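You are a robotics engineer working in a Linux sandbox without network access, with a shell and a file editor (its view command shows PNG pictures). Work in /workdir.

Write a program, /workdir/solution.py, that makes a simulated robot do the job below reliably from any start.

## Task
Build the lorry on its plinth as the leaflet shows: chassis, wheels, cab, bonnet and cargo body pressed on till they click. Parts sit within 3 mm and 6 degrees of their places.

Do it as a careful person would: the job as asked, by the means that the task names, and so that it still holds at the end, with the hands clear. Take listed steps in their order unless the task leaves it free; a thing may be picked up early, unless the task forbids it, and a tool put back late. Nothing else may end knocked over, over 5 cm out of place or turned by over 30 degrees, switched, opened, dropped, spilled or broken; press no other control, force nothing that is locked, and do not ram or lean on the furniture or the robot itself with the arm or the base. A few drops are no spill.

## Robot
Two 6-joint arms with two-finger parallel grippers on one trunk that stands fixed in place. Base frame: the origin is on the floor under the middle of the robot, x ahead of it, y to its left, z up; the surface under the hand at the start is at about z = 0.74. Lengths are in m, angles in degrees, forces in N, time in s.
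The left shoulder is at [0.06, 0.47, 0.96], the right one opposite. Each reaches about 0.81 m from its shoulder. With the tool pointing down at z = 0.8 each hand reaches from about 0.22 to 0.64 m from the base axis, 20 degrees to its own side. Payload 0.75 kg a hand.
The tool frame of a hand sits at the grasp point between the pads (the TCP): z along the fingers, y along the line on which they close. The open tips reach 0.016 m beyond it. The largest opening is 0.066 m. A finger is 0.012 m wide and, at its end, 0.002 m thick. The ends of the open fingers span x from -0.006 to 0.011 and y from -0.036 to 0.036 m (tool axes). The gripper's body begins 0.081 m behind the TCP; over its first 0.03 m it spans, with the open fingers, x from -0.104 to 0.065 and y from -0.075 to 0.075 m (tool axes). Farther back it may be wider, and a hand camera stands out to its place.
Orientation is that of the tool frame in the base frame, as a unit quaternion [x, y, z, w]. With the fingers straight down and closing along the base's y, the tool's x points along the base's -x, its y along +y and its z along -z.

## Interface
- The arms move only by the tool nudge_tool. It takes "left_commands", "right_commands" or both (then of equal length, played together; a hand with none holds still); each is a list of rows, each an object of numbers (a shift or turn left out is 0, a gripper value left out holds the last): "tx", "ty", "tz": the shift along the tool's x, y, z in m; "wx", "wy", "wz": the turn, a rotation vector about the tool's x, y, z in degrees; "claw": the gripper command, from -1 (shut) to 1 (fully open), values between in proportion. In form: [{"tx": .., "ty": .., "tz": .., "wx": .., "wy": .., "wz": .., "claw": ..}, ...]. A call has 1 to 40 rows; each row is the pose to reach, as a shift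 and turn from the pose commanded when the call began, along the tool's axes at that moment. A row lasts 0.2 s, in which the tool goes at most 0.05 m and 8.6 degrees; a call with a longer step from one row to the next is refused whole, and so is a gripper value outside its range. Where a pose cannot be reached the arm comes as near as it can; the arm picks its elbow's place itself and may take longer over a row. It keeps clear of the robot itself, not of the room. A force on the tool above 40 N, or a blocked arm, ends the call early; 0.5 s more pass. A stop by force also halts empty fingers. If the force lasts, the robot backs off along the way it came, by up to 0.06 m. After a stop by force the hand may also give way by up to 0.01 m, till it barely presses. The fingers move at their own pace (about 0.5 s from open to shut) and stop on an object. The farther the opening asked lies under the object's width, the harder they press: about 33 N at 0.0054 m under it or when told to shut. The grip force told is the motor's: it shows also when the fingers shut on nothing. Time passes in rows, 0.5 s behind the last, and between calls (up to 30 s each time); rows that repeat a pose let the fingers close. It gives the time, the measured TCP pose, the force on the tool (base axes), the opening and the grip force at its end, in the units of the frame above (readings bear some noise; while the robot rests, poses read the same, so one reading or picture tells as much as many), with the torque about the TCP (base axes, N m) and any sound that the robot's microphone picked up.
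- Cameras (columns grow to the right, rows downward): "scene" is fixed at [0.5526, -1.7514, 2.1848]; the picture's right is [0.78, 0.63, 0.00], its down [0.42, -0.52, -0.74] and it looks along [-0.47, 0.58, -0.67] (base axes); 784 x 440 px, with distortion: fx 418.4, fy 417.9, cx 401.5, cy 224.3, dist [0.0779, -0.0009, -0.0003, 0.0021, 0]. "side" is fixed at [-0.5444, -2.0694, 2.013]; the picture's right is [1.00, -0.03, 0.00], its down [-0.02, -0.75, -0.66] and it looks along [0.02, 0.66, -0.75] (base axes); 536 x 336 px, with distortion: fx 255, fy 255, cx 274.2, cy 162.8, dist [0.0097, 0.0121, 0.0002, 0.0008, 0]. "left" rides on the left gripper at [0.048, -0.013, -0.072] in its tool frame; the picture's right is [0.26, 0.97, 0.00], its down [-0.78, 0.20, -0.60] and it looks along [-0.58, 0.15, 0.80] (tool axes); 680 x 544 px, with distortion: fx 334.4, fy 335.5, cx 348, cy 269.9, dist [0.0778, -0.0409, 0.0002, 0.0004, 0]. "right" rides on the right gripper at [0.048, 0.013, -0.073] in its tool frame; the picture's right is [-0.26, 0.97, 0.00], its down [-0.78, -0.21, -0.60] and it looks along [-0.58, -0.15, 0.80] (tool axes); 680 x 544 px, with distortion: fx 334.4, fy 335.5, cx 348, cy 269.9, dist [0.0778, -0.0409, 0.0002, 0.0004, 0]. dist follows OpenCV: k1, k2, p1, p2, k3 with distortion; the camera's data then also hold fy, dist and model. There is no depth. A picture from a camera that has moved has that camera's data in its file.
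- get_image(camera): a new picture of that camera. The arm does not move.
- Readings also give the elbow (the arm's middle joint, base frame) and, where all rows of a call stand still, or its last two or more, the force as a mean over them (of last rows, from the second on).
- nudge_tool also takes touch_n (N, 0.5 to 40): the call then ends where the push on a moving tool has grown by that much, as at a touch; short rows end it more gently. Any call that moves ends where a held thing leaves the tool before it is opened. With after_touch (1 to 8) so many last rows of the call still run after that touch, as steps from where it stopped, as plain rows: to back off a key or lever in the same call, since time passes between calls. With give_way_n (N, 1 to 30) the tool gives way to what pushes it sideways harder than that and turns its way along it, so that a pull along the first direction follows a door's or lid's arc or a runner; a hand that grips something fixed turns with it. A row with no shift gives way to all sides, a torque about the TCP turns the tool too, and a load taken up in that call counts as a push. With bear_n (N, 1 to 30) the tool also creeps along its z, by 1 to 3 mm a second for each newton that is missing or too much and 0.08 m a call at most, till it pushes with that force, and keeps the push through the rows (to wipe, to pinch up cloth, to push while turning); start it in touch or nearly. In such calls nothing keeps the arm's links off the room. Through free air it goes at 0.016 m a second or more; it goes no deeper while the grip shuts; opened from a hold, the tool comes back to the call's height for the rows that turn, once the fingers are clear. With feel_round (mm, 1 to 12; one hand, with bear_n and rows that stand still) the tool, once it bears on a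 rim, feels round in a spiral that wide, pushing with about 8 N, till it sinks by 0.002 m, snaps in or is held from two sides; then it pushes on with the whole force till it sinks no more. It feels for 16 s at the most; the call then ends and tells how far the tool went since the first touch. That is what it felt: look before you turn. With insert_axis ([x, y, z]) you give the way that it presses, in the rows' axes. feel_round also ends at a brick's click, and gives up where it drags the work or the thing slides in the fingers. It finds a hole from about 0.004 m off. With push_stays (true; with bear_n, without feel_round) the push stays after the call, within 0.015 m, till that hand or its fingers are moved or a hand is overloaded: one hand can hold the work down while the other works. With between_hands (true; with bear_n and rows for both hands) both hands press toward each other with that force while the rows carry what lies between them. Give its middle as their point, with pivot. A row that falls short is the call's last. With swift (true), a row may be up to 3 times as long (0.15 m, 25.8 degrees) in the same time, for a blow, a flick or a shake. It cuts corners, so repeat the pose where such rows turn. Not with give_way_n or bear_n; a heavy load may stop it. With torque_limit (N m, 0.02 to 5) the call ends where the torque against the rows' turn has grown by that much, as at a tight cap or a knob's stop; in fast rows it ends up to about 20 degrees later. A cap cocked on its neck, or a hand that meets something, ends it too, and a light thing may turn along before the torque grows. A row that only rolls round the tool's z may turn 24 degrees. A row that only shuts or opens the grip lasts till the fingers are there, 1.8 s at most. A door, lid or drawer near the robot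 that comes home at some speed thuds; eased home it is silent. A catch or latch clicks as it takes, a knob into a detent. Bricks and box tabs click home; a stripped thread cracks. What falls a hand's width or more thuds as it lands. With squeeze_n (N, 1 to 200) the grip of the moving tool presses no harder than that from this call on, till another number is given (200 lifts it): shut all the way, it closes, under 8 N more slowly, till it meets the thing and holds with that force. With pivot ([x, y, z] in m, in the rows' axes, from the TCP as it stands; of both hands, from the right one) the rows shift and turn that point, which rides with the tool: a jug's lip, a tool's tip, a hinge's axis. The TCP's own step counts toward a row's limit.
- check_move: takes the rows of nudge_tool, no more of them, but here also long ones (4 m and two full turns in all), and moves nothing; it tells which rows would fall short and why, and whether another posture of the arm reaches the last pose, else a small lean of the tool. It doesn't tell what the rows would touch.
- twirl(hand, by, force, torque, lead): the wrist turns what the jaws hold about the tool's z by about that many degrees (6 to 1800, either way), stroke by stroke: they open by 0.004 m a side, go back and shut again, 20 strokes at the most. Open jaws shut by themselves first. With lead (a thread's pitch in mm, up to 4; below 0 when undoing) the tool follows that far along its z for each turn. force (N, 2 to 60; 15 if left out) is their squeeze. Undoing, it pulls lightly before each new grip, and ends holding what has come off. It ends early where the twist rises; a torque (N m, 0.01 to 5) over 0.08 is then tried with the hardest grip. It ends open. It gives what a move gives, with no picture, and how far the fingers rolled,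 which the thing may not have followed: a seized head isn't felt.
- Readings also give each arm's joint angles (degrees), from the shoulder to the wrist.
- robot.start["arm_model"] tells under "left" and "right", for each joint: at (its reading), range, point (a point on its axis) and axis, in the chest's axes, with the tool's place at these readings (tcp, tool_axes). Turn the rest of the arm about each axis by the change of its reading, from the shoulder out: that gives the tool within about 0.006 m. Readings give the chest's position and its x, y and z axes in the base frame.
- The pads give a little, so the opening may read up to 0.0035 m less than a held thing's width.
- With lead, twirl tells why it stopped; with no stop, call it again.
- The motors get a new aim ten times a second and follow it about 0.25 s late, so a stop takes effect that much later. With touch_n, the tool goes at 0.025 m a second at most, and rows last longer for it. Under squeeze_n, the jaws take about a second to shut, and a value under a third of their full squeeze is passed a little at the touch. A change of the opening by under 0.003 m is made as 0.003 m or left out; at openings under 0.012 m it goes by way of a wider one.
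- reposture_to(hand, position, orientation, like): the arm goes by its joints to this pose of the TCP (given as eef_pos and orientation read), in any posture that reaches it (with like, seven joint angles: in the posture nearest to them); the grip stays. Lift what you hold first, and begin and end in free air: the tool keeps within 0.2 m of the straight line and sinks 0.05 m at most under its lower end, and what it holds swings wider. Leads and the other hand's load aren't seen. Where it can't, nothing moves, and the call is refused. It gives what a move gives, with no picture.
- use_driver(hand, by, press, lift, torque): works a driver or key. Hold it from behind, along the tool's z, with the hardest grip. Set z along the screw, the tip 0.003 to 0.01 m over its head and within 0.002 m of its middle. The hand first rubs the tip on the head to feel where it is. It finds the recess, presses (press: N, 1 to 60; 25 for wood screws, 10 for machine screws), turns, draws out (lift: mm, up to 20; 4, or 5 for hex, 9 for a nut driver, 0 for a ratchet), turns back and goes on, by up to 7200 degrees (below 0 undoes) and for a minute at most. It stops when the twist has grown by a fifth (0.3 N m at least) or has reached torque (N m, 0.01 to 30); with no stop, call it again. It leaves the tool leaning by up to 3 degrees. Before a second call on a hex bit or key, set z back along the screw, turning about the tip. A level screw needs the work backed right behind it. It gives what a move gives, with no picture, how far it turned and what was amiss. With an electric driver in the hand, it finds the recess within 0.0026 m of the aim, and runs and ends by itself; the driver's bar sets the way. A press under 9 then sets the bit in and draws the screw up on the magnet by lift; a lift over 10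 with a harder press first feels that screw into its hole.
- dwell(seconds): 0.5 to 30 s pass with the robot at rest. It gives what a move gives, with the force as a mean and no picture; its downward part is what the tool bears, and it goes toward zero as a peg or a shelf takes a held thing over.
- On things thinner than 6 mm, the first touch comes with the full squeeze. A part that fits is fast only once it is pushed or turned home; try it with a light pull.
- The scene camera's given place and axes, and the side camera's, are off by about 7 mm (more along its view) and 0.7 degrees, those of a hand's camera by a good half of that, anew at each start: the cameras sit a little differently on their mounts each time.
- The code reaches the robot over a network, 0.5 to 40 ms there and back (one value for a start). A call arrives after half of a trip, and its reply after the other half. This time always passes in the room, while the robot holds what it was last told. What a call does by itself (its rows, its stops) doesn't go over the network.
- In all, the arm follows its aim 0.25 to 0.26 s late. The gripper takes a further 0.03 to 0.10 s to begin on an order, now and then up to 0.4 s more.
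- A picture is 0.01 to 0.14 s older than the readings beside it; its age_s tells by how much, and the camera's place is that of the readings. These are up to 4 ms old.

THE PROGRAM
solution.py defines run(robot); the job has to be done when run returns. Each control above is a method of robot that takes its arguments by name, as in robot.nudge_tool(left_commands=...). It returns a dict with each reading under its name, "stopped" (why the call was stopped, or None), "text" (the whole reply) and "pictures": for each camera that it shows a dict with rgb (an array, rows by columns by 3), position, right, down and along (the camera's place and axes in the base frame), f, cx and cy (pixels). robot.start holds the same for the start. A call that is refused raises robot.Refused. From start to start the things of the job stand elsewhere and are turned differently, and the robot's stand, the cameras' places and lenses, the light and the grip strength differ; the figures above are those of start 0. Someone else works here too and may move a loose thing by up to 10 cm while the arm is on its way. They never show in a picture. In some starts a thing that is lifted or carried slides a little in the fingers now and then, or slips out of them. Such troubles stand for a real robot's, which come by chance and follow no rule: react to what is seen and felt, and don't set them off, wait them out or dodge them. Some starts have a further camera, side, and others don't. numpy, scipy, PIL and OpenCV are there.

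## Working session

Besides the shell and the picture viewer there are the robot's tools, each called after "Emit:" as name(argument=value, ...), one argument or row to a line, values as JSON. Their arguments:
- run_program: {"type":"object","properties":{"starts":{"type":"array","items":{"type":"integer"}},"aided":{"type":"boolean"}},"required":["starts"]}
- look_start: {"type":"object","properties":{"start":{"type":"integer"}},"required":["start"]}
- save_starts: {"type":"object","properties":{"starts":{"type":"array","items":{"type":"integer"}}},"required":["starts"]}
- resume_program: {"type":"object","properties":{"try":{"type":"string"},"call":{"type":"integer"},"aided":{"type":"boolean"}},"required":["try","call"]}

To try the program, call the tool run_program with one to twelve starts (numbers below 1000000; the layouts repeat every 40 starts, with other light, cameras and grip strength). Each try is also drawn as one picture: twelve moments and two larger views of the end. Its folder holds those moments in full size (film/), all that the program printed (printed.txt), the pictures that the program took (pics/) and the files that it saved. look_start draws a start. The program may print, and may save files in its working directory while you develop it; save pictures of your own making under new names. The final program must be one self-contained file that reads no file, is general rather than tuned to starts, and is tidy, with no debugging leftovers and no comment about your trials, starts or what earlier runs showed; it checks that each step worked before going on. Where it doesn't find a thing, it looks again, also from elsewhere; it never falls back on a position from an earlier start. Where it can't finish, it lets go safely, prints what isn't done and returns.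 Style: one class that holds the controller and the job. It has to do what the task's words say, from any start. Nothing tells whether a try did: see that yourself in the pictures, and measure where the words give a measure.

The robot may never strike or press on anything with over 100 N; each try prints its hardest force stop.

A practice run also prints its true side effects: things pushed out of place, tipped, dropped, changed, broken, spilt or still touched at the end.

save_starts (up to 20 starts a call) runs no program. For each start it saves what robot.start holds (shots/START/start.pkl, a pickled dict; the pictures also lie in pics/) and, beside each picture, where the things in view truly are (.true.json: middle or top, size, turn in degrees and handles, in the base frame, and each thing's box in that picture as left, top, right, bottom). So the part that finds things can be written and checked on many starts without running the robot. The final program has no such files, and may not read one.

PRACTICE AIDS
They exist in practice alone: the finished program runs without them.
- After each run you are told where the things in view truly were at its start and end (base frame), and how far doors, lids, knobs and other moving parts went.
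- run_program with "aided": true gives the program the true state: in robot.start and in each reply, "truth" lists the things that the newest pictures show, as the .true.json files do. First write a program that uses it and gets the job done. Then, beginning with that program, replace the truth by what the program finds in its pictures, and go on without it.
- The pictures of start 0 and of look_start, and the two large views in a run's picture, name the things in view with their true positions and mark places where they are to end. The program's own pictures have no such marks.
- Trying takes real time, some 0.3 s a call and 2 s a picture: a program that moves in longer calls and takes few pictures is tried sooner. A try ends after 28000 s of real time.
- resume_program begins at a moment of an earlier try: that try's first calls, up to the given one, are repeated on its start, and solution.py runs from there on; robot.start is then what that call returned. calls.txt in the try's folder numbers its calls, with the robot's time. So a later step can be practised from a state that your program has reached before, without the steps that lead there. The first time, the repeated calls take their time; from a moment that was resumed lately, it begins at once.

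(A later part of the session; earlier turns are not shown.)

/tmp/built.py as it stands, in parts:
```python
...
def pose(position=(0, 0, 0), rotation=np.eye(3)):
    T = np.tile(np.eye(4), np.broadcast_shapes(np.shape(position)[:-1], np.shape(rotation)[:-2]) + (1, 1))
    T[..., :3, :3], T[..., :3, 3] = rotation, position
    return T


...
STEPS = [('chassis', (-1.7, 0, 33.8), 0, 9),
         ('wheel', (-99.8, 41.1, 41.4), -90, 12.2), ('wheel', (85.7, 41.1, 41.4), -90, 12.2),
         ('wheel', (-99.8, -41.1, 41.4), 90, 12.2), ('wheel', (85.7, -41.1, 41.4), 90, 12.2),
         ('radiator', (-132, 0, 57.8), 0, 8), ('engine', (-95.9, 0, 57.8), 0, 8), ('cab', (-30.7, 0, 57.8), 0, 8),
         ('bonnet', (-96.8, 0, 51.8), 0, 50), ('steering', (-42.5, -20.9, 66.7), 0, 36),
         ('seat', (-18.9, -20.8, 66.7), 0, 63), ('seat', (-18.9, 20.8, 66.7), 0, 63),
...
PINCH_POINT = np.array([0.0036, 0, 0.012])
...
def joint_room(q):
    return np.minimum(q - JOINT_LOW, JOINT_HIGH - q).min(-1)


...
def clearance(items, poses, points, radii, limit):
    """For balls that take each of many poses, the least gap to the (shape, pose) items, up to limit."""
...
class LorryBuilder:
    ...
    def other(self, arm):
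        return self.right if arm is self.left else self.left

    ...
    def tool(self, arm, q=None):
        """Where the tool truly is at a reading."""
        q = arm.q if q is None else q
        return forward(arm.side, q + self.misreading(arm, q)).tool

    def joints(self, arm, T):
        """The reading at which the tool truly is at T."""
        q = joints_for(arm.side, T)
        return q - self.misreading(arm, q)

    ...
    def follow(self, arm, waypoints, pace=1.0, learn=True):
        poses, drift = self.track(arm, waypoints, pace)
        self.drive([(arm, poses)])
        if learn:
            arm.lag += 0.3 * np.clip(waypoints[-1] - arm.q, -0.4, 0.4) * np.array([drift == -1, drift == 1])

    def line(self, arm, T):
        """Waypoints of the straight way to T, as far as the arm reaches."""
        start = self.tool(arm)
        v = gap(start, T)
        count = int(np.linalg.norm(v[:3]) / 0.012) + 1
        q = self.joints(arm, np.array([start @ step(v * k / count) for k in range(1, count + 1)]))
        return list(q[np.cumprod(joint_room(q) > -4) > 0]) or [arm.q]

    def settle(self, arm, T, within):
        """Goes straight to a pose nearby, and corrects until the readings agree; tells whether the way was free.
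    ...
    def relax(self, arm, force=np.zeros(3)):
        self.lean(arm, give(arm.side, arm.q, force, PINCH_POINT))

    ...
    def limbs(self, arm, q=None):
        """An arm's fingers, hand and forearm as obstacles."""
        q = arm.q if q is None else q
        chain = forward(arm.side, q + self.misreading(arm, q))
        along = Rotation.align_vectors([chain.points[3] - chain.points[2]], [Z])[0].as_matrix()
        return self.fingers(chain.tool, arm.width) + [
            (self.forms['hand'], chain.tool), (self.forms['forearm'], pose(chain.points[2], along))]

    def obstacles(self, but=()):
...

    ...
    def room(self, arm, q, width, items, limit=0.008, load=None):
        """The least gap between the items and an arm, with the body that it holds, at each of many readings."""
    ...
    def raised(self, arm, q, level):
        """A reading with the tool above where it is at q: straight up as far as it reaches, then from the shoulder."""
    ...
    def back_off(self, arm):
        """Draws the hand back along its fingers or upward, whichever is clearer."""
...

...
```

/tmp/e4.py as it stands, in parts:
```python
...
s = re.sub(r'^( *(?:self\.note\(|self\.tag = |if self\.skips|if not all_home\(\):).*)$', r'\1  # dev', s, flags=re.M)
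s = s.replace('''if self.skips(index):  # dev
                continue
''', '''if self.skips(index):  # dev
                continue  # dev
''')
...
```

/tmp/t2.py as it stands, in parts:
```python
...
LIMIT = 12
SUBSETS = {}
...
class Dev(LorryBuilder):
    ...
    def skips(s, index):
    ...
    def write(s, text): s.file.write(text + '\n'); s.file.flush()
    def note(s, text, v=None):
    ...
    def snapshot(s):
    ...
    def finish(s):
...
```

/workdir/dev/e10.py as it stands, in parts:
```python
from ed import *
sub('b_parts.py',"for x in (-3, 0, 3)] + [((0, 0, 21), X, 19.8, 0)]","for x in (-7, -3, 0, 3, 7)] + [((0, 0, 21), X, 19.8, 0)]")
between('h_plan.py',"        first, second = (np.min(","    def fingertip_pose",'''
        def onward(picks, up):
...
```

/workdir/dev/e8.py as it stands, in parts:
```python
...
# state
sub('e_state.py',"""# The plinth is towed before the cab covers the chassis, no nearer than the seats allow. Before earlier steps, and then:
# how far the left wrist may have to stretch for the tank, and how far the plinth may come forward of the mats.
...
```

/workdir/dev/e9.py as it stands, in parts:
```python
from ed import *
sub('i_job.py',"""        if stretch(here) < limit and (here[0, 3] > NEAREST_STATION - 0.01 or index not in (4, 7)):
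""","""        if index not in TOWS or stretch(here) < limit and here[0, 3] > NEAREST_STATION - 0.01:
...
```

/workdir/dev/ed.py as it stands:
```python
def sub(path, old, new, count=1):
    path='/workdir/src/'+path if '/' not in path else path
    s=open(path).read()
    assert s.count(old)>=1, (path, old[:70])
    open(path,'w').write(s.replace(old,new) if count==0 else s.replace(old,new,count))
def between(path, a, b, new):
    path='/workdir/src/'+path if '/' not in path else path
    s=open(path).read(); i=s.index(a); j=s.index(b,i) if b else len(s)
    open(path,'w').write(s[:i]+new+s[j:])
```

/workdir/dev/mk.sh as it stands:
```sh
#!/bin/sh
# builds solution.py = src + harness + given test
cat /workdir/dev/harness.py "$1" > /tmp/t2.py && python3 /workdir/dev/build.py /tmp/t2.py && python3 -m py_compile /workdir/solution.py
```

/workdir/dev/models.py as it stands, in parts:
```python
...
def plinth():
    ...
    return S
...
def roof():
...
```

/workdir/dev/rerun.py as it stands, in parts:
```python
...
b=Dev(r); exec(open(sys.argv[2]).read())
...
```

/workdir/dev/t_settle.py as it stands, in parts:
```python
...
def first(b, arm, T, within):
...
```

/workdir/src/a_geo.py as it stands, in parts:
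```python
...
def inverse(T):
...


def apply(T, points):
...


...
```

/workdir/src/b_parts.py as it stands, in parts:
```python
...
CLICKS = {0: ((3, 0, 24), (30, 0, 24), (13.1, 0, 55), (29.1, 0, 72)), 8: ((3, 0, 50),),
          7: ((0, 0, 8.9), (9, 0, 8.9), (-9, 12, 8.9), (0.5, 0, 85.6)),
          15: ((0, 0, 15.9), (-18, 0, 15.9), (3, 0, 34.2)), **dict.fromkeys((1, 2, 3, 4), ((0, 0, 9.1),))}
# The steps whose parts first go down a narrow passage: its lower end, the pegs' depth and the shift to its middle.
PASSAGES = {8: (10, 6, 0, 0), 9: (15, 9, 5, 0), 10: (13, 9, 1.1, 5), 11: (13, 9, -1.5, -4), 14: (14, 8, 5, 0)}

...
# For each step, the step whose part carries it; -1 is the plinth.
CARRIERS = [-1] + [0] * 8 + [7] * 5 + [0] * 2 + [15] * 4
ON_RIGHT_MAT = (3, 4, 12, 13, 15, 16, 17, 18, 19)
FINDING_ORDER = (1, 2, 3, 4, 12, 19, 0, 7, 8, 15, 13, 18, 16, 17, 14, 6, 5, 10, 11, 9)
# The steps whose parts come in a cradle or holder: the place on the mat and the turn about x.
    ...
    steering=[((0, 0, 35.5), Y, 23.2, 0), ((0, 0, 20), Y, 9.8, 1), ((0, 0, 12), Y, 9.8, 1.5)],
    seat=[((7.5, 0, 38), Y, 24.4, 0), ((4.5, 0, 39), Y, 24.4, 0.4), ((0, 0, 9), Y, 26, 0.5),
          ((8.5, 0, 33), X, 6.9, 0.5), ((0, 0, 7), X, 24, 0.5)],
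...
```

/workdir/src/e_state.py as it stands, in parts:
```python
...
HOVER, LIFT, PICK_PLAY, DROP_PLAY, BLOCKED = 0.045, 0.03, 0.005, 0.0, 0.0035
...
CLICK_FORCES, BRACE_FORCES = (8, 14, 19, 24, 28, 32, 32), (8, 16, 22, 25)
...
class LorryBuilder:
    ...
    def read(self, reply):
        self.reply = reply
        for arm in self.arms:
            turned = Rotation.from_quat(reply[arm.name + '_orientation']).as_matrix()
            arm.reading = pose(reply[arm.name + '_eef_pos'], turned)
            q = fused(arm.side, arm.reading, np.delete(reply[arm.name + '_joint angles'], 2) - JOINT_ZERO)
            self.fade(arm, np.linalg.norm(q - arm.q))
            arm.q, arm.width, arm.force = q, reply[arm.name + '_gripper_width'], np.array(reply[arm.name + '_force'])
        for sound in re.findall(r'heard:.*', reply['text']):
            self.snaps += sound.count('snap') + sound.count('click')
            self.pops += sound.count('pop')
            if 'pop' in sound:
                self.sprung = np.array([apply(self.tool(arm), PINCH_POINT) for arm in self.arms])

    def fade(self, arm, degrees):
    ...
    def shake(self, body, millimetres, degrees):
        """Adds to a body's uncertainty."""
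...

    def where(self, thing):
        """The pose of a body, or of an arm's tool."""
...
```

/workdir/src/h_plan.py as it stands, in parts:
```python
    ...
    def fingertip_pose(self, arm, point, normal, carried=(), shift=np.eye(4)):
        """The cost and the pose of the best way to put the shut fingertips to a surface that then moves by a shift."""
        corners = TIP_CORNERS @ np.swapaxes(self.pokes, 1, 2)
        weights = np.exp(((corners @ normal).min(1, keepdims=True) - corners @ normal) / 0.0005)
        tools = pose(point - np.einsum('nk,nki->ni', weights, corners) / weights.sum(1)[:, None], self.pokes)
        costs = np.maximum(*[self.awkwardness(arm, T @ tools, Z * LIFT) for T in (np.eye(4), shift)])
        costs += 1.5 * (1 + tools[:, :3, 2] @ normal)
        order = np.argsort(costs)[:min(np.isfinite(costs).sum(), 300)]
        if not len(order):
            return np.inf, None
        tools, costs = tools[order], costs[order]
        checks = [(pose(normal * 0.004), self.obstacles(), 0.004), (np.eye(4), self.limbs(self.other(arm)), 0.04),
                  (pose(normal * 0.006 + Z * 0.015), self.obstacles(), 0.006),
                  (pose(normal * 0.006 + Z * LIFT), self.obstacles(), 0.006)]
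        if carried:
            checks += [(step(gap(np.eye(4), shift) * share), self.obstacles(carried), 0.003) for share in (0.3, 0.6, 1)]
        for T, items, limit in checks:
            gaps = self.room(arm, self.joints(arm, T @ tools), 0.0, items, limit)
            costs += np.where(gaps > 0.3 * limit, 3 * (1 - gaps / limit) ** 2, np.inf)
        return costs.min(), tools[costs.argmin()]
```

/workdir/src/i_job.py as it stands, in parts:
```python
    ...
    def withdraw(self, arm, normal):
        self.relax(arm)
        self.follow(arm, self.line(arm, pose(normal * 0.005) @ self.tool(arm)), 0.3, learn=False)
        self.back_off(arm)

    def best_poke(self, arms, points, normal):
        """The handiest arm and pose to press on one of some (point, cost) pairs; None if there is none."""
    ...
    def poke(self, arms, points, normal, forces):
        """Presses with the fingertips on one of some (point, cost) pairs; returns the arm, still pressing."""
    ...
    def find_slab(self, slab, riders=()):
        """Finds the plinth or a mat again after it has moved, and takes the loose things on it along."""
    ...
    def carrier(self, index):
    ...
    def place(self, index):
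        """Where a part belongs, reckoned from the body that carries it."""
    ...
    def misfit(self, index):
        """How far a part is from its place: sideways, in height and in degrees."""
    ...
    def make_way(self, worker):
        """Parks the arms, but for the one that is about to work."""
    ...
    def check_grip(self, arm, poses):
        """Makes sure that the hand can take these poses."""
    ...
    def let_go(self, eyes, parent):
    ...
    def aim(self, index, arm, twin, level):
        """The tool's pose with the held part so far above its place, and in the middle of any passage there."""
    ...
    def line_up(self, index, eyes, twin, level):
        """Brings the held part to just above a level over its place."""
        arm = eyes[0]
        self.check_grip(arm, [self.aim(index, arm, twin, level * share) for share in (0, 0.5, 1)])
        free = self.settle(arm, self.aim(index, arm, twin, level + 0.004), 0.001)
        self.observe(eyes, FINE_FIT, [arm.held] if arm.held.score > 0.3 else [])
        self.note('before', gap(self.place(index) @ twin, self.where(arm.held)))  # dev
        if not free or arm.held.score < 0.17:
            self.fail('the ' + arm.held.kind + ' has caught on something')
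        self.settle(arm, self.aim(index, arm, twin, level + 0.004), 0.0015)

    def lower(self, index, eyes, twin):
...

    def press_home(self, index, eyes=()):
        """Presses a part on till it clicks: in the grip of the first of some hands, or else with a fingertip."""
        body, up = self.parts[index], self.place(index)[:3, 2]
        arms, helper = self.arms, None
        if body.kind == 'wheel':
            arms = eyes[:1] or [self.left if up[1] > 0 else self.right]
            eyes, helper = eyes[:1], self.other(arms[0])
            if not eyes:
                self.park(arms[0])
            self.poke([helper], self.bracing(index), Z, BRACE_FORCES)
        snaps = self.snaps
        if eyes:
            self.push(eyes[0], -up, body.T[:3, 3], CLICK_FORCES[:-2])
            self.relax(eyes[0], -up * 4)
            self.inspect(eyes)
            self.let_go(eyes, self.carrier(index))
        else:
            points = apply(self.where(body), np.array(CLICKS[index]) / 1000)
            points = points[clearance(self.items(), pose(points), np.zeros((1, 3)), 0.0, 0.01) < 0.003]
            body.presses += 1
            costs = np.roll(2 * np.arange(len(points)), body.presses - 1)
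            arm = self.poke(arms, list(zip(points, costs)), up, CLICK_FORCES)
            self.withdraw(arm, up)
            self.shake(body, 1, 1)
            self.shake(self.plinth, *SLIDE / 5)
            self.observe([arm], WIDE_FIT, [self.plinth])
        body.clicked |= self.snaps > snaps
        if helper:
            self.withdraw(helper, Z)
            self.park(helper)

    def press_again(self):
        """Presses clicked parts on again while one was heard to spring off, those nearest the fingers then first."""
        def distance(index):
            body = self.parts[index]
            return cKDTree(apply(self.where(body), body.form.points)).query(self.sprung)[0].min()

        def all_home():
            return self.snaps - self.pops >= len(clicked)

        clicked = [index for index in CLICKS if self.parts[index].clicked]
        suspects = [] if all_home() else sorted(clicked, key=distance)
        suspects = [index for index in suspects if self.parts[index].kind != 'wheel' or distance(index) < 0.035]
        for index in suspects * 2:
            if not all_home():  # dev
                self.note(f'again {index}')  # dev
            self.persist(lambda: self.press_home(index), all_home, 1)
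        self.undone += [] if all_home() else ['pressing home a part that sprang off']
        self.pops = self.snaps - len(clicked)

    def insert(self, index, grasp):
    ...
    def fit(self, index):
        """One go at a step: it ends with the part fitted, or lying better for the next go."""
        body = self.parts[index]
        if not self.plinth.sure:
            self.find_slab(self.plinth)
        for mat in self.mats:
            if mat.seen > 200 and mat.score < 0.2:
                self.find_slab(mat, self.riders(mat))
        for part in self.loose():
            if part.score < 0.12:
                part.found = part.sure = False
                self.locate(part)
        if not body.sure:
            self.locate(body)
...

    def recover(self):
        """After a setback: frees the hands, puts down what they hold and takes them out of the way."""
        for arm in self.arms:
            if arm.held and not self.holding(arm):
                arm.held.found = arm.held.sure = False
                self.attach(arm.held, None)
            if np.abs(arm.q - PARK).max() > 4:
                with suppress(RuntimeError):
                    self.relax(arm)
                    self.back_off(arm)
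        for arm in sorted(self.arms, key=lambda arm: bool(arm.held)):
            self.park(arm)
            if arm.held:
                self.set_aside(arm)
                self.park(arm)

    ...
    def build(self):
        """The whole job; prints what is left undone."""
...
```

```bash
cd /workdir && cat dev/rerun.py && cat src/f_find.py
```

```text
"""exact offline replay of a dev run: dev/py rerun.py folder hookfile  (hookfile defines hook(b), run before build)"""
import sys,os,glob,pickle
folder='/workdir/runs/'+sys.argv[1]
exec(compile(open(folder+'/solution.py').read(),folder+'/solution.py','exec'))
calls=pickle.load(open(folder+'/calls.pkl','rb'))
files=sorted((p for p in glob.glob(folder+'/pics/*.png') if '/000_' not in p),key=lambda p:int(os.path.basename(p).split('_')[0]))
vf=open(folder+'/views.pkl','rb')
class Replay:
    Refused=KeyError
    def __init__(s): s.k=s.p=0; s.dev=0
    def get_image(s,camera):
        name,pic,snap,tag=pickle.load(vf); assert name==camera
        pic['rgb']=cv2.imread(files[s.p])[...,::-1].copy(); s.p+=1
        return {'pictures':{camera:pic},'text':''}
    def __getattr__(s,name):
        def call(**k):
            if s.k>=len(calls): raise SystemExit
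            n,nm,kk,r=calls[s.k]; s.k+=1
            assert nm==name,(n,nm,name)
            for h in('left_commands','right_commands'):
                if h in kk:
                    d=max(abs(kk[h][-1][a]-k[h][-1][a]) for a in('tx','ty','tz'))
                    if d>max(s.dev*2,2e-4): s.dev=d; print('DEVIATES',n,d,flush=True)
            return r
        return call
import json
r=Replay(); st=dict(calls[0][3]); 
s0=int(sys.argv[1].split('start')[1])%40
st=pickle.load(open(f'/workdir/shots/{s0}/start.pkl','rb')) if not os.path.exists(folder+'/start.pkl') else pickle.load(open(folder+'/start.pkl','rb'))
r.start=st
os.makedirs('/tmp/re_'+sys.argv[1],exist_ok=True); os.chdir('/tmp/re_'+sys.argv[1])
cv2.imwrite=lambda *a:None
b=Dev(r); exec(open(sys.argv[2]).read())
try: b.build()
except (SystemExit,SystemError): pass

    # ------------------------------------------------------------ finding things

    def match_slab(self, view, body, paint, around, radius):
        """The place near a point where a flat rectangular body covers the most of its colour in a view."""
        cell, half = 0.005, np.linalg.norm(body.form.high[:2]) + 0.005
        count, inner = 2 * int((half + radius) / cell) + 1, 2 * int(half / cell) + 1
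        ground = (pixel_grid((0, 0), (count, count), 1) - count // 2) * cell + around[:2]
        points = apply(inverse(self.camera(view)), np.c_[ground, np.full(len(ground), TABLE + 0.01)])
        uv = pixels(view, points)
        seen = sample(view.tones, uv.reshape(count, count, 2)).reshape(-1, 3)
        hit = cast(self.scene(view)[0][:4], np.zeros(3), unit(points))
        chroma = np.linalg.norm((seen - view.cast - TONES[PAINTS.index(paint)])[:, 1:], axis=1)
        votes = np.clip((0.16 - chroma) * 20, -1, 1) * (usable(view, uv) & (hit.item < 0) & (points[:, 2] > 0.05))
        best = None
        for yaw in np.arange(-12, 13, 1.5):
            local = np.abs((pixel_grid((0, 0), (inner, inner), 1) - inner // 2) * cell @ turn(Z, yaw)[:2, :2])
            beyond = (local - body.form.high[:2]).max(1)
            template = np.where(beyond < 0, 0.3 + (beyond > -0.025), -1.0 * (beyond < 0.02))
            scores = cv2.matchTemplate(np.float32(votes).reshape(count, -1), np.float32(template).reshape(inner, -1),
                                       cv2.TM_CCORR)
            _, score, _, at = cv2.minMaxLoc(scores)
            if best is None or score > best[0]:
                best = score, pose(np.r_[around[:2] + (np.array(at) - len(scores) // 2) * cell, TABLE], turn(Z, yaw))
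        return best[1]

    def refit(self, views, schedule):
        """Calibrates the views' arms afresh on the mats and the plinth."""
        cameras = [self.camera(view) for view in views]
        for view, camera in zip(views, cameras):
            k = slice(view.arm.slot, view.arm.slot + 24)
            view.arm.calibration[:], self.covariance[k], self.covariance[:, k] = 0, 0, 0
            self.covariance[k, k] = np.diag(CALIBRATION ** 2)
            view.error = gap(self.tool(view.arm, view.q), camera @ inverse(view.arm.mount))
        for body in self.bodies:
            self.doubt(body, (40, 40, 0.1), (0.02, 0.02, 5))
        self.adjust(views, schedule)

    def find_mat(self, arm):
        """Looks at an arm's mat from several sides, which also shows how far the arm's readings are off."""
        mat, views, mirror = self.add_body(arm.name + ' mat'), [], np.array([1, arm.side, 1])
        target = np.array([0.44, 0.06 + 0.28 * arm.side, TABLE])
        for offset, along, distance, turned in MAT_VIEWS:
            if not self.face(arm, target + offset * mirror, sights_along(along * mirror, distance), turned):
                raise RuntimeError('no place to look from')
            view, = self.look([arm])
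            place = self.match_slab(view, mat, 'mat', target, 0.16 if not views else 0.07 if len(views) < 3 else 0.02)
            if not views:
                mat.T, mat.found = place, True
            tool = self.tool(arm, view.q)
            view.error = gap(tool, mat.T @ inverse(place) @ tool) * (len(views) < 3)
            views.append(view)
            if len(views) <= 3:
                self.refit(views, WIDEST_FIT)
            target = mat.T[:3, 3]
            for _, T in self.furniture if arm is self.left else ():
                T[:2, 3] = target[:2]
        self.refit(views, WIDE_FIT)
        self.mats.append(mat)
        self.park(arm)
        return views

    def survey(self):
        """Finds the mats, the plinth and the parts."""
        self.bodies, self.mats, self.covariance = [], [], self.covariance[:48, :48]
        self.make_way(None)
        views = self.find_mat(self.left)
        self.mats[0].found = False
        views += self.find_mat(self.right)
        self.mats[0].found = True
        self.plinth = self.add_body('plinth')
        between = (self.mats[0].T + self.mats[1].T)[:3, 3] / 2
        self.plinth.T = self.match_slab(views[len(MAT_VIEWS) - 1], self.plinth, 'slate', between, 0.05)
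        self.plinth.found = True
        self.refit(views, WIDEST_FIT)
        self.find_parts(views)
        for body in self.bodies:
            body.home = body.T
            body.sure |= body.kind not in PINCHES

    def ground(self, places):
        """The height of the table, mat or plinth at each of many places."""
        height = np.full(len(places), TABLE)
        for slab in self.mats + [self.plinth]:
            over = (np.abs((places[:, :2] - slab.T[:2, 3]) @ slab.T[:2, :2]) < slab.form.high[:2]).all(1)
            height[over] = TABLE + slab.form.highs[0, 2]
        return height

    def mask(self, view, body=None):
        """Notes where a view shows bare backdrop, or strikes one more body out of that."""
        rays = sight(view, pixel_grid((0, 0), view.size, 2))
        items, owners = self.scene(view)
        if body:
            view.open &= cast([item for item, owner in zip(items, owners) if owner is body], np.zeros(3), rays).item < 0
            return
        furniture = [(form, inverse(self.camera(view)) @ T) for form, T in self.furniture[1:]]
        hit = cast(items + furniture, np.zeros(3), rays)
        fixed = [self.table[0]] + [body.form for body in self.mats + [self.plinth]]
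        view.open = np.isin(hit.item, [k for k, ((form, _), owner) in enumerate(zip(items, owners))
                                       if any(form is other for other in fixed) or getattr(owner, 'fitted', False)])
        view.backdrop = np.maximum(plausibility(view, hit.paint, 1.7) + 0.8, -2.6)

    def guesses(self, body, looks, places, askew):
        """The likeliest ways in which a part lies at one of the places, flat or askew on top of other things."""
        form, random, count = body.form, np.random.default_rng(0), 12000 * (1 + askew)
        turns, heights = map(np.array, zip(*form.rests))
        leans = int(form.size < LARGE and not askew)

        def poses(g):
            """Middles and turns for rows of x, y, yaw, rest, leaning on a slab's edge, height and two tilts."""
            rest, arm = g[:, 3].astype(int), 0.3 * form.size * g[:, 4:5]
            levels = np.array([self.ground(g[:, :2] + arm * way) for way in ((0, 1), (0, -1), (-1, 0), (1, 0))])
            tilts = (levels[::2] - levels[1::2]).T * 2 / form.size + g[:, 6:]
            turned = Rotation.from_rotvec(np.c_[tilts, np.zeros(len(g))]).as_matrix() @ about(Z, g[:, 2]) @ turns[rest]
            return np.c_[g[:, :2], levels.mean(0) + heights[rest] + np.abs(g[:, 5])], turned

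        points = np.c_[places, self.ground(places) + 0.012 + 0.03 * askew]
        hints = [sample(cv2.blur(maps.max(0), (5, 5)), pixels(view, apply(inverse(camera), points))[:, None] / 2)
                 for view, maps, camera in looks]
        odds = np.mean(hints, 0).ravel() ** 2 + 1e-4
        spread = np.r_[form.size, form.size, 110, 0, 0, askew * np.array([0.08, 1.5, 1.5])]
        g = np.c_[places[random.choice(len(places), count, p=odds / odds.sum())], random.uniform(0, 360, count),
                  random.integers(0, len(turns), count), random.integers(0, 1 + leans, count),
                  random.normal(size=(count, 3)) * askew * [0.05, 0.2, 0.2]]
        for detail, keep, jitter in SIFTINGS[:2] * askew + SIFTINGS + [(150, 5 + 3 * leans, 0)]:
            middles, turned = poses(g)
            merits = sum(support(*look, form, middles, turned, detail) for look in looks) * (1 + 0.12 * (g[:, 3] == 0))
            order = np.argsort(-merits)
            g = g[order[distinct(body.kind, form.size, middles[order], turned[order], keep)]]
            if jitter:
                g = np.vstack([g, np.c_[g[:, :4], leans - g[:, 4], g[:, 5:]]]
                              + [g + random.normal(size=g.shape) * spread * jitter for _ in range(30)])
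        return [pose(middle, R) @ pose(-centre(form)) for middle, R in zip(*poses(g))]

    def rate(self, body, looks, T, askew):
        """Fits a part from a guessed pose, and rates the result by its colours and edges."""
        body.parent, body.T, body.found, large = None, T, True, body.form.size > LARGE
        if large and not askew:
            self.doubt(body, (6, 6, 0.1), (0.05, 0.05, 6))
        else:
            self.doubt(body, (4, 4, 2 + 2 * askew), (5, 5, 8))
        self.adjust([look[0] for look in looks], WIDE_FIT if large or askew else FINE_FIT, only=body)
        colours = sum(coverage(view, maps, body.form, inverse(camera) @ body.T) for view, maps, camera in looks) / 12
        rating = max(colours, 0) * min(body.score / 0.55, 1) + (body.score - 0.3) * body.seen
        return Record(rating=rating * (1 + 0.02 * body.T[2, 2] - 0.05 * askew), colours=colours, score=body.score,
                      seen=body.seen, T=body.T)

    def identify(self, body, views, places=None, poses=(), askew=False):
        """Finds how a part lies, at one of the places or near some poses; returns the ratings of all distinct ways."""
        form, looks = body.form, [(view, evidence(view, body.form), self.camera(view)) for view in views]
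        fits = [self.rate(body, looks, T, askew) for T in poses]
        for loosely in range(1 + askew) if places is not None else ():
            fits += [self.rate(body, looks, T, loosely) for T in self.guesses(body, looks, places, loosely)]
        if places is not None:
            best = max(fits, key=lambda fit: fit.rating).T
            middle, variants = apply(best, centre(form)), best[:3, :3] @ QUARTER_TURNS
            restful = (variants[:, 2] @ np.array([R[2] for R, _ in form.rests]).T).max(1)
            variants = variants[restful >= min(0.85, restful.max() - 0.1)]
            colours = sum(support(*look, form, np.tile(middle, (len(variants), 1)), variants) for look in looks)
            likely = [k for k in np.argsort(-colours) if colours[k] > 0.6 * colours.max() or variants[k, 2, 2] > 0.85]
            turns = np.concatenate([[best[:3, :3]], variants[likely]])
            for k in distinct(body.kind, form.size, np.zeros((len(turns), 3)), turns, 8)[1:]:
                fits.append(self.rate(body, looks, pose(middle, turns[k]) @ pose(-centre(form)), askew))
        fits.sort(key=lambda fit: -fit.rating)
        poses = np.array([fit.T @ pose(centre(form)) for fit in fits])
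        body.T, body.score, body.seen = fits[0].T, fits[0].score, fits[0].seen
        self.doubt(body, (2, 2, 1.5), (3, 3, 4))
        return [fits[k] for k in distinct(body.kind, form.size, poses[:, :3, 3], poses[:, :3, :3], 4)]

    def places(self, around, radius):
        """Points on the table near a place."""
        grid = pixel_grid(around[:2] - radius, around[:2] + radius, 0.004)
        return grid[np.abs(grid[:, 0] - self.table[1][0, 3]) < 0.195]

    def judge(self, body, fits, margin):
        """Keeps a part as found if its best fit is good, and as sure if no other comes near."""
        body.found = fits[0].score > 0.35 and fits[0].colours > 0
        body.sure = body.found and (len(fits) == 1 or fits[1].rating < margin * fits[0].rating)

    def find_parts(self, views):
        """Finds the parts of the leaflet's steps on and around the mats, the large ones first."""
        self.parts = [self.add_body(kind) for kind, *_ in STEPS]
        for view in views:
            self.mask(view)
        for index in FINDING_ORDER:
            body, side = self.parts[index], int(index in ON_RIGHT_MAT)
            mat, own = self.mats[side], [view for view in views if view.arm is self.arms[side]]
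            if index in STANDS:
                place, angle = STANDS[index]
                fits = self.identify(body, own, poses=[mat.T @ pose(np.array(place) / 1000, turn(X, angle))])
            else:
                fits = self.identify(body, own, self.places(mat.T[:3, 3], 0.26))
            self.judge(body, fits, 0.88)
            body.sure &= body.kind != 'drum' or body.T[2, 2] > 0.9
            for view in views:
                self.mask(view, body)

    def free_arm(self, spot):
        """The nearer empty hand, opened, with the other one out of its way."""
        arm = self.left if spot[1] > 0 else self.right
        arm = self.other(arm) if arm.held else arm
        self.park(self.other(arm))
        self.open_freely(arm, FULL_OPENING)
        return arm

    def look_round(self, spot, distance):
        """Views of a spot from three sides."""
        arm, views = self.free_arm(spot), []
        for along, turned in SPOT_VIEWS:
            if self.face(arm, spot, sights_along(np.array(along) * [1, arm.side, 1], distance), turned):
                views += self.observe([arm], WIDE_FIT)
                self.mask(views[-1])
        return views or self.fail('no place to look from')

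    def check_ends(self, body, views):
        """Turns a drum's pose end for end unless its dark hole shows in the bottom rather than in the top."""
        arm, votes, circle = self.free_arm(self.middle(body)), 0, about(Z, np.arange(0, 360, 30)) @ X
        sights = [way for sign in (1, -1) for way in sights_along(sign * 0.9 * body.T[:3, 2] - Z, 0.15)]
        if abs(body.T[2, 2]) < 0.8 and self.face(arm, self.middle(body), sights):
            views = views + self.observe([arm])
        for view in views:
            T = inverse(self.camera(view)) @ body.T
            for level, sign in ((0, 1), (body.form.high[2], -1)):
                points = apply(T, np.vstack([circle * 0.002, circle * 0.007]) + Z * level)
                facing, uv = sign * unit(points[0]) @ T[:3, 2], pixels(view, points)
                free = cast(self.scene(view)[0], np.zeros(3), unit(points)).t > np.linalg.norm(points, axis=1) - 0.002
                if facing > 0.25 and free.all() and usable(view, uv).all():
                    middle, rim = np.median(sample(view.tones, uv)[:, 0].reshape(2, -1), 1)
                    votes += sign * facing * (rim - middle - 0.12)
        self.note(f'ends {votes:.2f}')  # dev
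        if votes < 0:
            body.T = body.T @ pose(Z * body.form.high[2], turn(X, 180))

    def locate(self, body):
        """Looks for a part where it was last, then all over the table, and makes sure of it from close by."""
        self.attach(body, None)
        last = np.r_[self.middle(body)[:2], TABLE + 0.02]
        for spot, radius in [(last, 0.14)] + [(slab.T[:3, 3], 0.28) for slab in self.mats + [self.plinth]]:
            nearby = 0.02
            if not body.found:
                views = self.look_round(spot, 0.2 + 0.7 * radius)
                fits = self.identify(body, views, self.places(spot, radius), [body.T], True)
                self.judge(body, fits, 0)
                hint = max(fits, key=lambda fit: fit.colours)
                if not body.found and hint.colours > 1000 * body.form.size:
                    body.T, body.found, nearby = hint.T, True, 0.04
            if body.found:
                spot, body.hidden = self.middle(body), True
                try:
                    views = self.look_round(spot, 0.13 + 0.6 * body.form.size)
                finally:
                    body.hidden = False
                self.judge(body, self.identify(body, views, self.places(spot, nearby), [body.T], True), np.inf)
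            if body.sure:
                return self.check_ends(body, views) if body.kind == 'drum' else None
        self.fail('the ' + body.kind + ' is nowhere to be seen')
```

```bash
cd /workdir && cat > /tmp/hook52.py <<'EOF'
orig=b.route
def route(arm,q):
    r=orig(arm,q)
    if not r:
        print('NO ROUTE',arm.name,'from',arm.q,'to',q,'other',b.other(arm).q)
        print(' tool',b.tool(arm,q)[:3,3]*1e3,b.tool(arm,q)[:3,2]*10,' other tool',b.tool(b.other(arm))[:3,3]*1e3,b.tool(b.other(arm))[:3,2]*10)
        for name,items in (('obst',b.obstacles([arm.held])),('limbs',b.limbs(b.other(arm)))):
            print(name,'end gap',b.room(arm,q[None],arm.width,items,0.05)*1e3)
            for back in (0,0.07):
              e=b.joints(arm,b.tool(arm,q)@pose(-Z*back))
              for h in (0,0.05,0.1,0.16,0.22):
                top=b.tool(arm,np.array([arm.q,e]))[:,2,3].max()+h
                route=[arm.q]+[b.raised(arm,x,top) for x in (arm.q,e) if h]+[e,q]
                print('  ',back,h,joint_room(e),[round(b.room(arm,np.linspace(a,c,30),arm.width,items,0.05).min()*1e3) for a,c in zip(route,route[1:])])
        pickle.dump((b.snapshot()),open('/tmp/s52.pkl','wb'))
        raise SystemExit
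    return r
b.route=route
EOF
time dev/py dev/rerun.py 030_start52 /tmp/hook52.py 2>&1 | tail -40 || true; cat dev/py
```

```text
python3.13: can't open file '/workdir/dev/dev/rerun.py': [Errno 2] No such file or directory
#!/bin/sh
cd /workdir/dev; OMP_NUM_THREADS=1 PYTHONPATH=/workdir/dev:$PYTHONPATH python3 "$@"
real	0m0.023s
user	0m0.010s
sys	0m0.013s
```

```bash
cd /workdir && ls /tmp/hook52.py && time dev/py rerun.py 030_start52 /tmp/hook52.py 2>&1 | tail -40
```

```text
/tmp/hook52.py
NO ROUTE right from [ 68.7  20.5 100.7   0.4  25.8   4.5] to [ 57.4  42.7  81.6  36.4  49.  137.8] other [ 44.7  31.7  99.7  19.2  57.5 -48.9]
 tool [279.   32.1 802.3] [-2.5  4.3 -8.7]  other tool [317.6 137.6 794.5] [-2.6 -1.4 -9.6]
obst end gap [6.]
   0 0 25.32422162968055 [6, 6]
   0 0.05 25.32422162968055 [50, 50, 5, 6]
   0 0.1 25.32422162968055 [50, 50, 4, 6]
   0 0.16 25.32422162968055 [50, 50, 4, 6]
   0 0.22 25.32422162968055 [50, 50, 5, 6]
   0.07 0 31.307793100429336 [50, 6]
   0.07 0.05 31.307793100429336 [50, 50, 50, 6]
   0.07 0.1 31.307793100429336 [50, 50, 50, 6]
   0.07 0.16 31.307793100429336 [50, 50, 50, 6]
   0.07 0.22 31.307793100429336 [50, 50, 50, 6]
limbs end gap [-6.1]
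   0 0 25.32422162968055 [-15, -6]
   0 0.05 25.32422162968055 [50, 28, -19, -6]
   0 0.1 25.32422162968055 [50, 50, -19, -6]
   0 0.16 25.32422162968055 [50, 50, -21, -6]
   0 0.22 25.32422162968055 [50, 50, -20, -6]
   0.07 0 31.307793100429336 [1, -12]
   0.07 0.05 31.307793100429336 [50, 32, 5, -12]
   0.07 0.1 31.307793100429336 [50, 44, 5, -12]
   0.07 0.16 31.307793100429336 [50, 50, 4, -12]
   0.07 0.22 31.307793100429336 [50, 50, 3, -12]
real	1m8.514s
user	1m7.365s
sys	0m0.902s
```

```bash
cd /workdir && cp -r src dev/bak/src_031 && cat > /tmp/e1.py <<'EOF'
from ed import *
sub('b_parts.py', "PASSAGES = {8: (10, 6, 0, 0), 9: (15, 9, 5, 0), 10: (13, 9, 1.1, 5), 11: (13, 9, -1.5, -4), 14: (14, 8, 5, 0)}",
    "PASSAGES = {8: (10, 6, 0, 0), 9: (15, 9, 5, 0), 10: (13.5, 9, 1.1, 5), 11: (13.5, 9, -1.5, -4), 14: (14, 8, 5, 0)}")
sub('b_parts.py', "((4.5, 0, 39), Y, 24.4, 0.4)", "((3.2, 0, 34), Y, 24.4, 0.4)")
sub('h_plan.py', """        checks = [(pose(normal * 0.004), self.obstacles(), 0.004), (np.eye(4), self.limbs(self.other(arm)), 0.04),
                  (pose(normal * 0.006 + Z * 0.015), self.obstacles(), 0.006),
                  (pose(normal * 0.006 + Z * LIFT), self.obstacles(), 0.006)]
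""", """        checks = [(pose(normal * 0.004), self.obstacles(), 0.004)]
        checks += [(pose(normal * 0.006 + Z * level), self.obstacles(), 0.006) for level in (LIFT / 2, LIFT)]
        checks += [(pose(Z * level), self.limbs(self.other(arm)), 0.035) for level in (0, LIFT + 0.006)]
""")
# pops
sub('e_state.py', """            if 'pop' in sound:
                self.sprung = np.array([apply(self.tool(arm), PINCH_POINT) for arm in self.arms])
""", """            for body in [part for part in self.parts if part.clicked and 'pop' in sound]:
                self.sprung = [apply(inverse(self.plinth.T) @ self.tool(arm), PINCH_POINT) for arm in self.arms]
                self.shake(body, 0.8, 1)
""")
sub('i_job.py', """    def press_home(self, index, eyes=()):
""", """    def press_points(self, index):
        \"\"\"Where a fingertip can press a part home now, each with a cost that changes from one press to the next.\"\"\"
        points = apply(self.where(self.parts[index]), np.array(CLICKS[index]) / 1000)
        points = points[clearance(self.items(), pose(points), np.zeros((1, 3)), 0.0, 0.01) < 0.003]
        return list(zip(points, np.roll(2 * np.arange(len(points)), self.parts[index].presses)))

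    def press_home(self, index, eyes=()):
""")
sub('i_job.py', """            points = apply(self.where(body), np.array(CLICKS[index]) / 1000)
            points = points[clearance(self.items(), pose(points), np.zeros((1, 3)), 0.0, 0.01) < 0.003]
            body.presses += 1
            costs = np.roll(2 * np.arange(len(points)), body.presses - 1)
            arm = self.poke(arms, list(zip(points, costs)), up, CLICK_FORCES)
""", """            points, body.presses = self.press_points(index), body.presses + 1
            arm = self.poke(arms, points, up, CLICK_FORCES)
""")
between('i_job.py', "    def press_again(self):", "        for index in suspects * 2:", '''    def press_again(self):
        """Presses clicked parts on again while one was heard to spring off, those nearest the fingers then first.

        A cab that is too full for a fingertip waits till it can be pressed by its roof."""
        def distance(index):
            points = apply(inverse(self.plinth.T) @ self.where(self.parts[index]), self.parts[index].form.points)
            return cKDTree(points).query(self.sprung)[0].min()

        def all_home():
            return self.snaps - self.pops >= len(clicked)

        clicked = [index for index in CLICKS if self.parts[index].clicked]
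        suspects = [] if all_home() else sorted(clicked, key=distance)
        suspects = [index for index in suspects if self.parts[index].kind != 'wheel' or distance(index) < 0.035]
        if suspects[:1] == [CAB] and not self.parts[ROOF].fitted:
            self.make_way(None)
            if not self.best_poke(self.arms, self.press_points(CAB), Z):
                return
''')
sub('b_parts.py', "ON_RIGHT_MAT = ", "CAB, ROOF = 7, 13\nON_RIGHT_MAT = ")
sub('b_parts.py', "CARRIERS = [-1] + [0] * 8 + [7] * 5 + [0] * 2 + [15] * 4\nCAB, ROOF = 7, 13\n", "CARRIERS = [-1] + [0] * 8 + [7] * 5 + [0] * 2 + [15] * 4\nCAB, ROOF = 7, 13\n")
# disengage
sub('i_job.py', """    def recover(self):
""", '''    def disengage(self, arm):
        """Frees a hand whose part is on its pegs or axle: lets go if that is down, or else draws it straight off."""
        index = self.parts.index(arm.held)
        aside, height, angle = self.misfit(index)
        if aside < 0.003 and abs(height) < 0.003 and angle < 5:
            self.let_go([arm], self.carrier(index))
        elif aside < 0.008 and -0.003 < height < 0.016:
            out = pose(self.place(index)[:3, 2] * (0.019 - height))
            self.follow(arm, self.line(arm, out @ self.tool(arm)), 0.2, learn=False)

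    def recover(self):
''')
sub('i_job.py', """                    self.relax(arm)
                    self.back_off(arm)
        for arm in sorted(""", """                    self.relax(arm)
                    if arm.held:
                        self.disengage(arm)
                    self.back_off(arm)
        for arm in sorted(""")
sub('i_job.py', """        if not self.plinth.sure:
            self.find_slab(self.plinth)
        for mat in self.mats:""", """        if not self.plinth.sure or self.plinth.score < 0.2:
            self.find_slab(self.plinth)
        for mat in self.mats:""")
EOF
dev/py /tmp/e1.py && grep -n "class Record" -A8 src/a_geo.py; grep -n "Record" src/a_geo.py | head
```

```text
9:from types import SimpleNamespace as Record
109:    return Record(planes=np.array(planes), corners=corners, paints=np.array([PAINTS.index(s[2]) for s in solids]),
124:    hit = Record(t=np.full(n, 9.0), item=np.full(n, -1), paint=np.full(n, -1), normal=np.zeros((n, 3)))
166:    return Record(points=np.float32(points - centre(form)), paints=paints, areas=areas)
```

```bash
cd /workdir && cat > /tmp/e2.py <<'EOF'
from ed import *
sub('i_job.py', """        arm = eyes[0]
        self.check_grip(arm, [self.aim(index, arm, twin, level * share) for share in (0, 0.5, 1)])
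        free = self.settle(arm, self.aim(index, arm, twin, level + 0.004), 0.001)
""", """        arm, within = eyes[0], 0.001 if level == STEPS[index][3] / 1000 else 0.002
        self.check_grip(arm, [self.aim(index, arm, twin, level * share) for share in (0, 0.5, 1)])
        free = self.settle(arm, self.aim(index, arm, twin, level + 0.004), within)
""")
sub('i_job.py', "        self.settle(arm, self.aim(index, arm, twin, level + 0.004), 0.0015)\n", "        self.settle(arm, self.aim(index, arm, twin, level + 0.004), within + 0.0005)\n")
EOF
dev/py /tmp/e2.py && cat > /tmp/t_sub.py <<'EOF'
SUBSETS.update({2:(0,7,9,10,11,12,13), 19:(0,7,9,10,11,12,13), 1:(0,7,9,10,11,12,13), 12:(0,1,2,3,4)}); LIMIT = 6
class Dev2(Dev):
    def press_home(s, index, eyes=()):
        if index == 7 and not getattr(s, 'faked', 0) and s.skips(8) and s.robot.start['left_eef_pos'][0] > 0.34:
            s.faked = 1
            if eyes: s.let_go(eyes, s.carrier(index))
            s.parts[7].clicked = True; s.sprung = [np.array([-0.007, -0.04, 0.12])]
            s.note('faked click'); return
        super().press_home(index, eyes)
    def press_again(s):
        if getattr(s, 'faked', 0) and not s.parts[11].fitted: return
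        super().press_again()
def run(robot):
    b = Dev2(robot)
    try:
        b.build()
    except Exception:
        b.write(traceback.format_exc()); print(traceback.format_exc()[-300:])
    b.finish()
EOF
sh dev/mk.sh /tmp/t_sub.py && awk 'length>120' src/*.py | grep -v '# dev'
```

```text
(no output)
```

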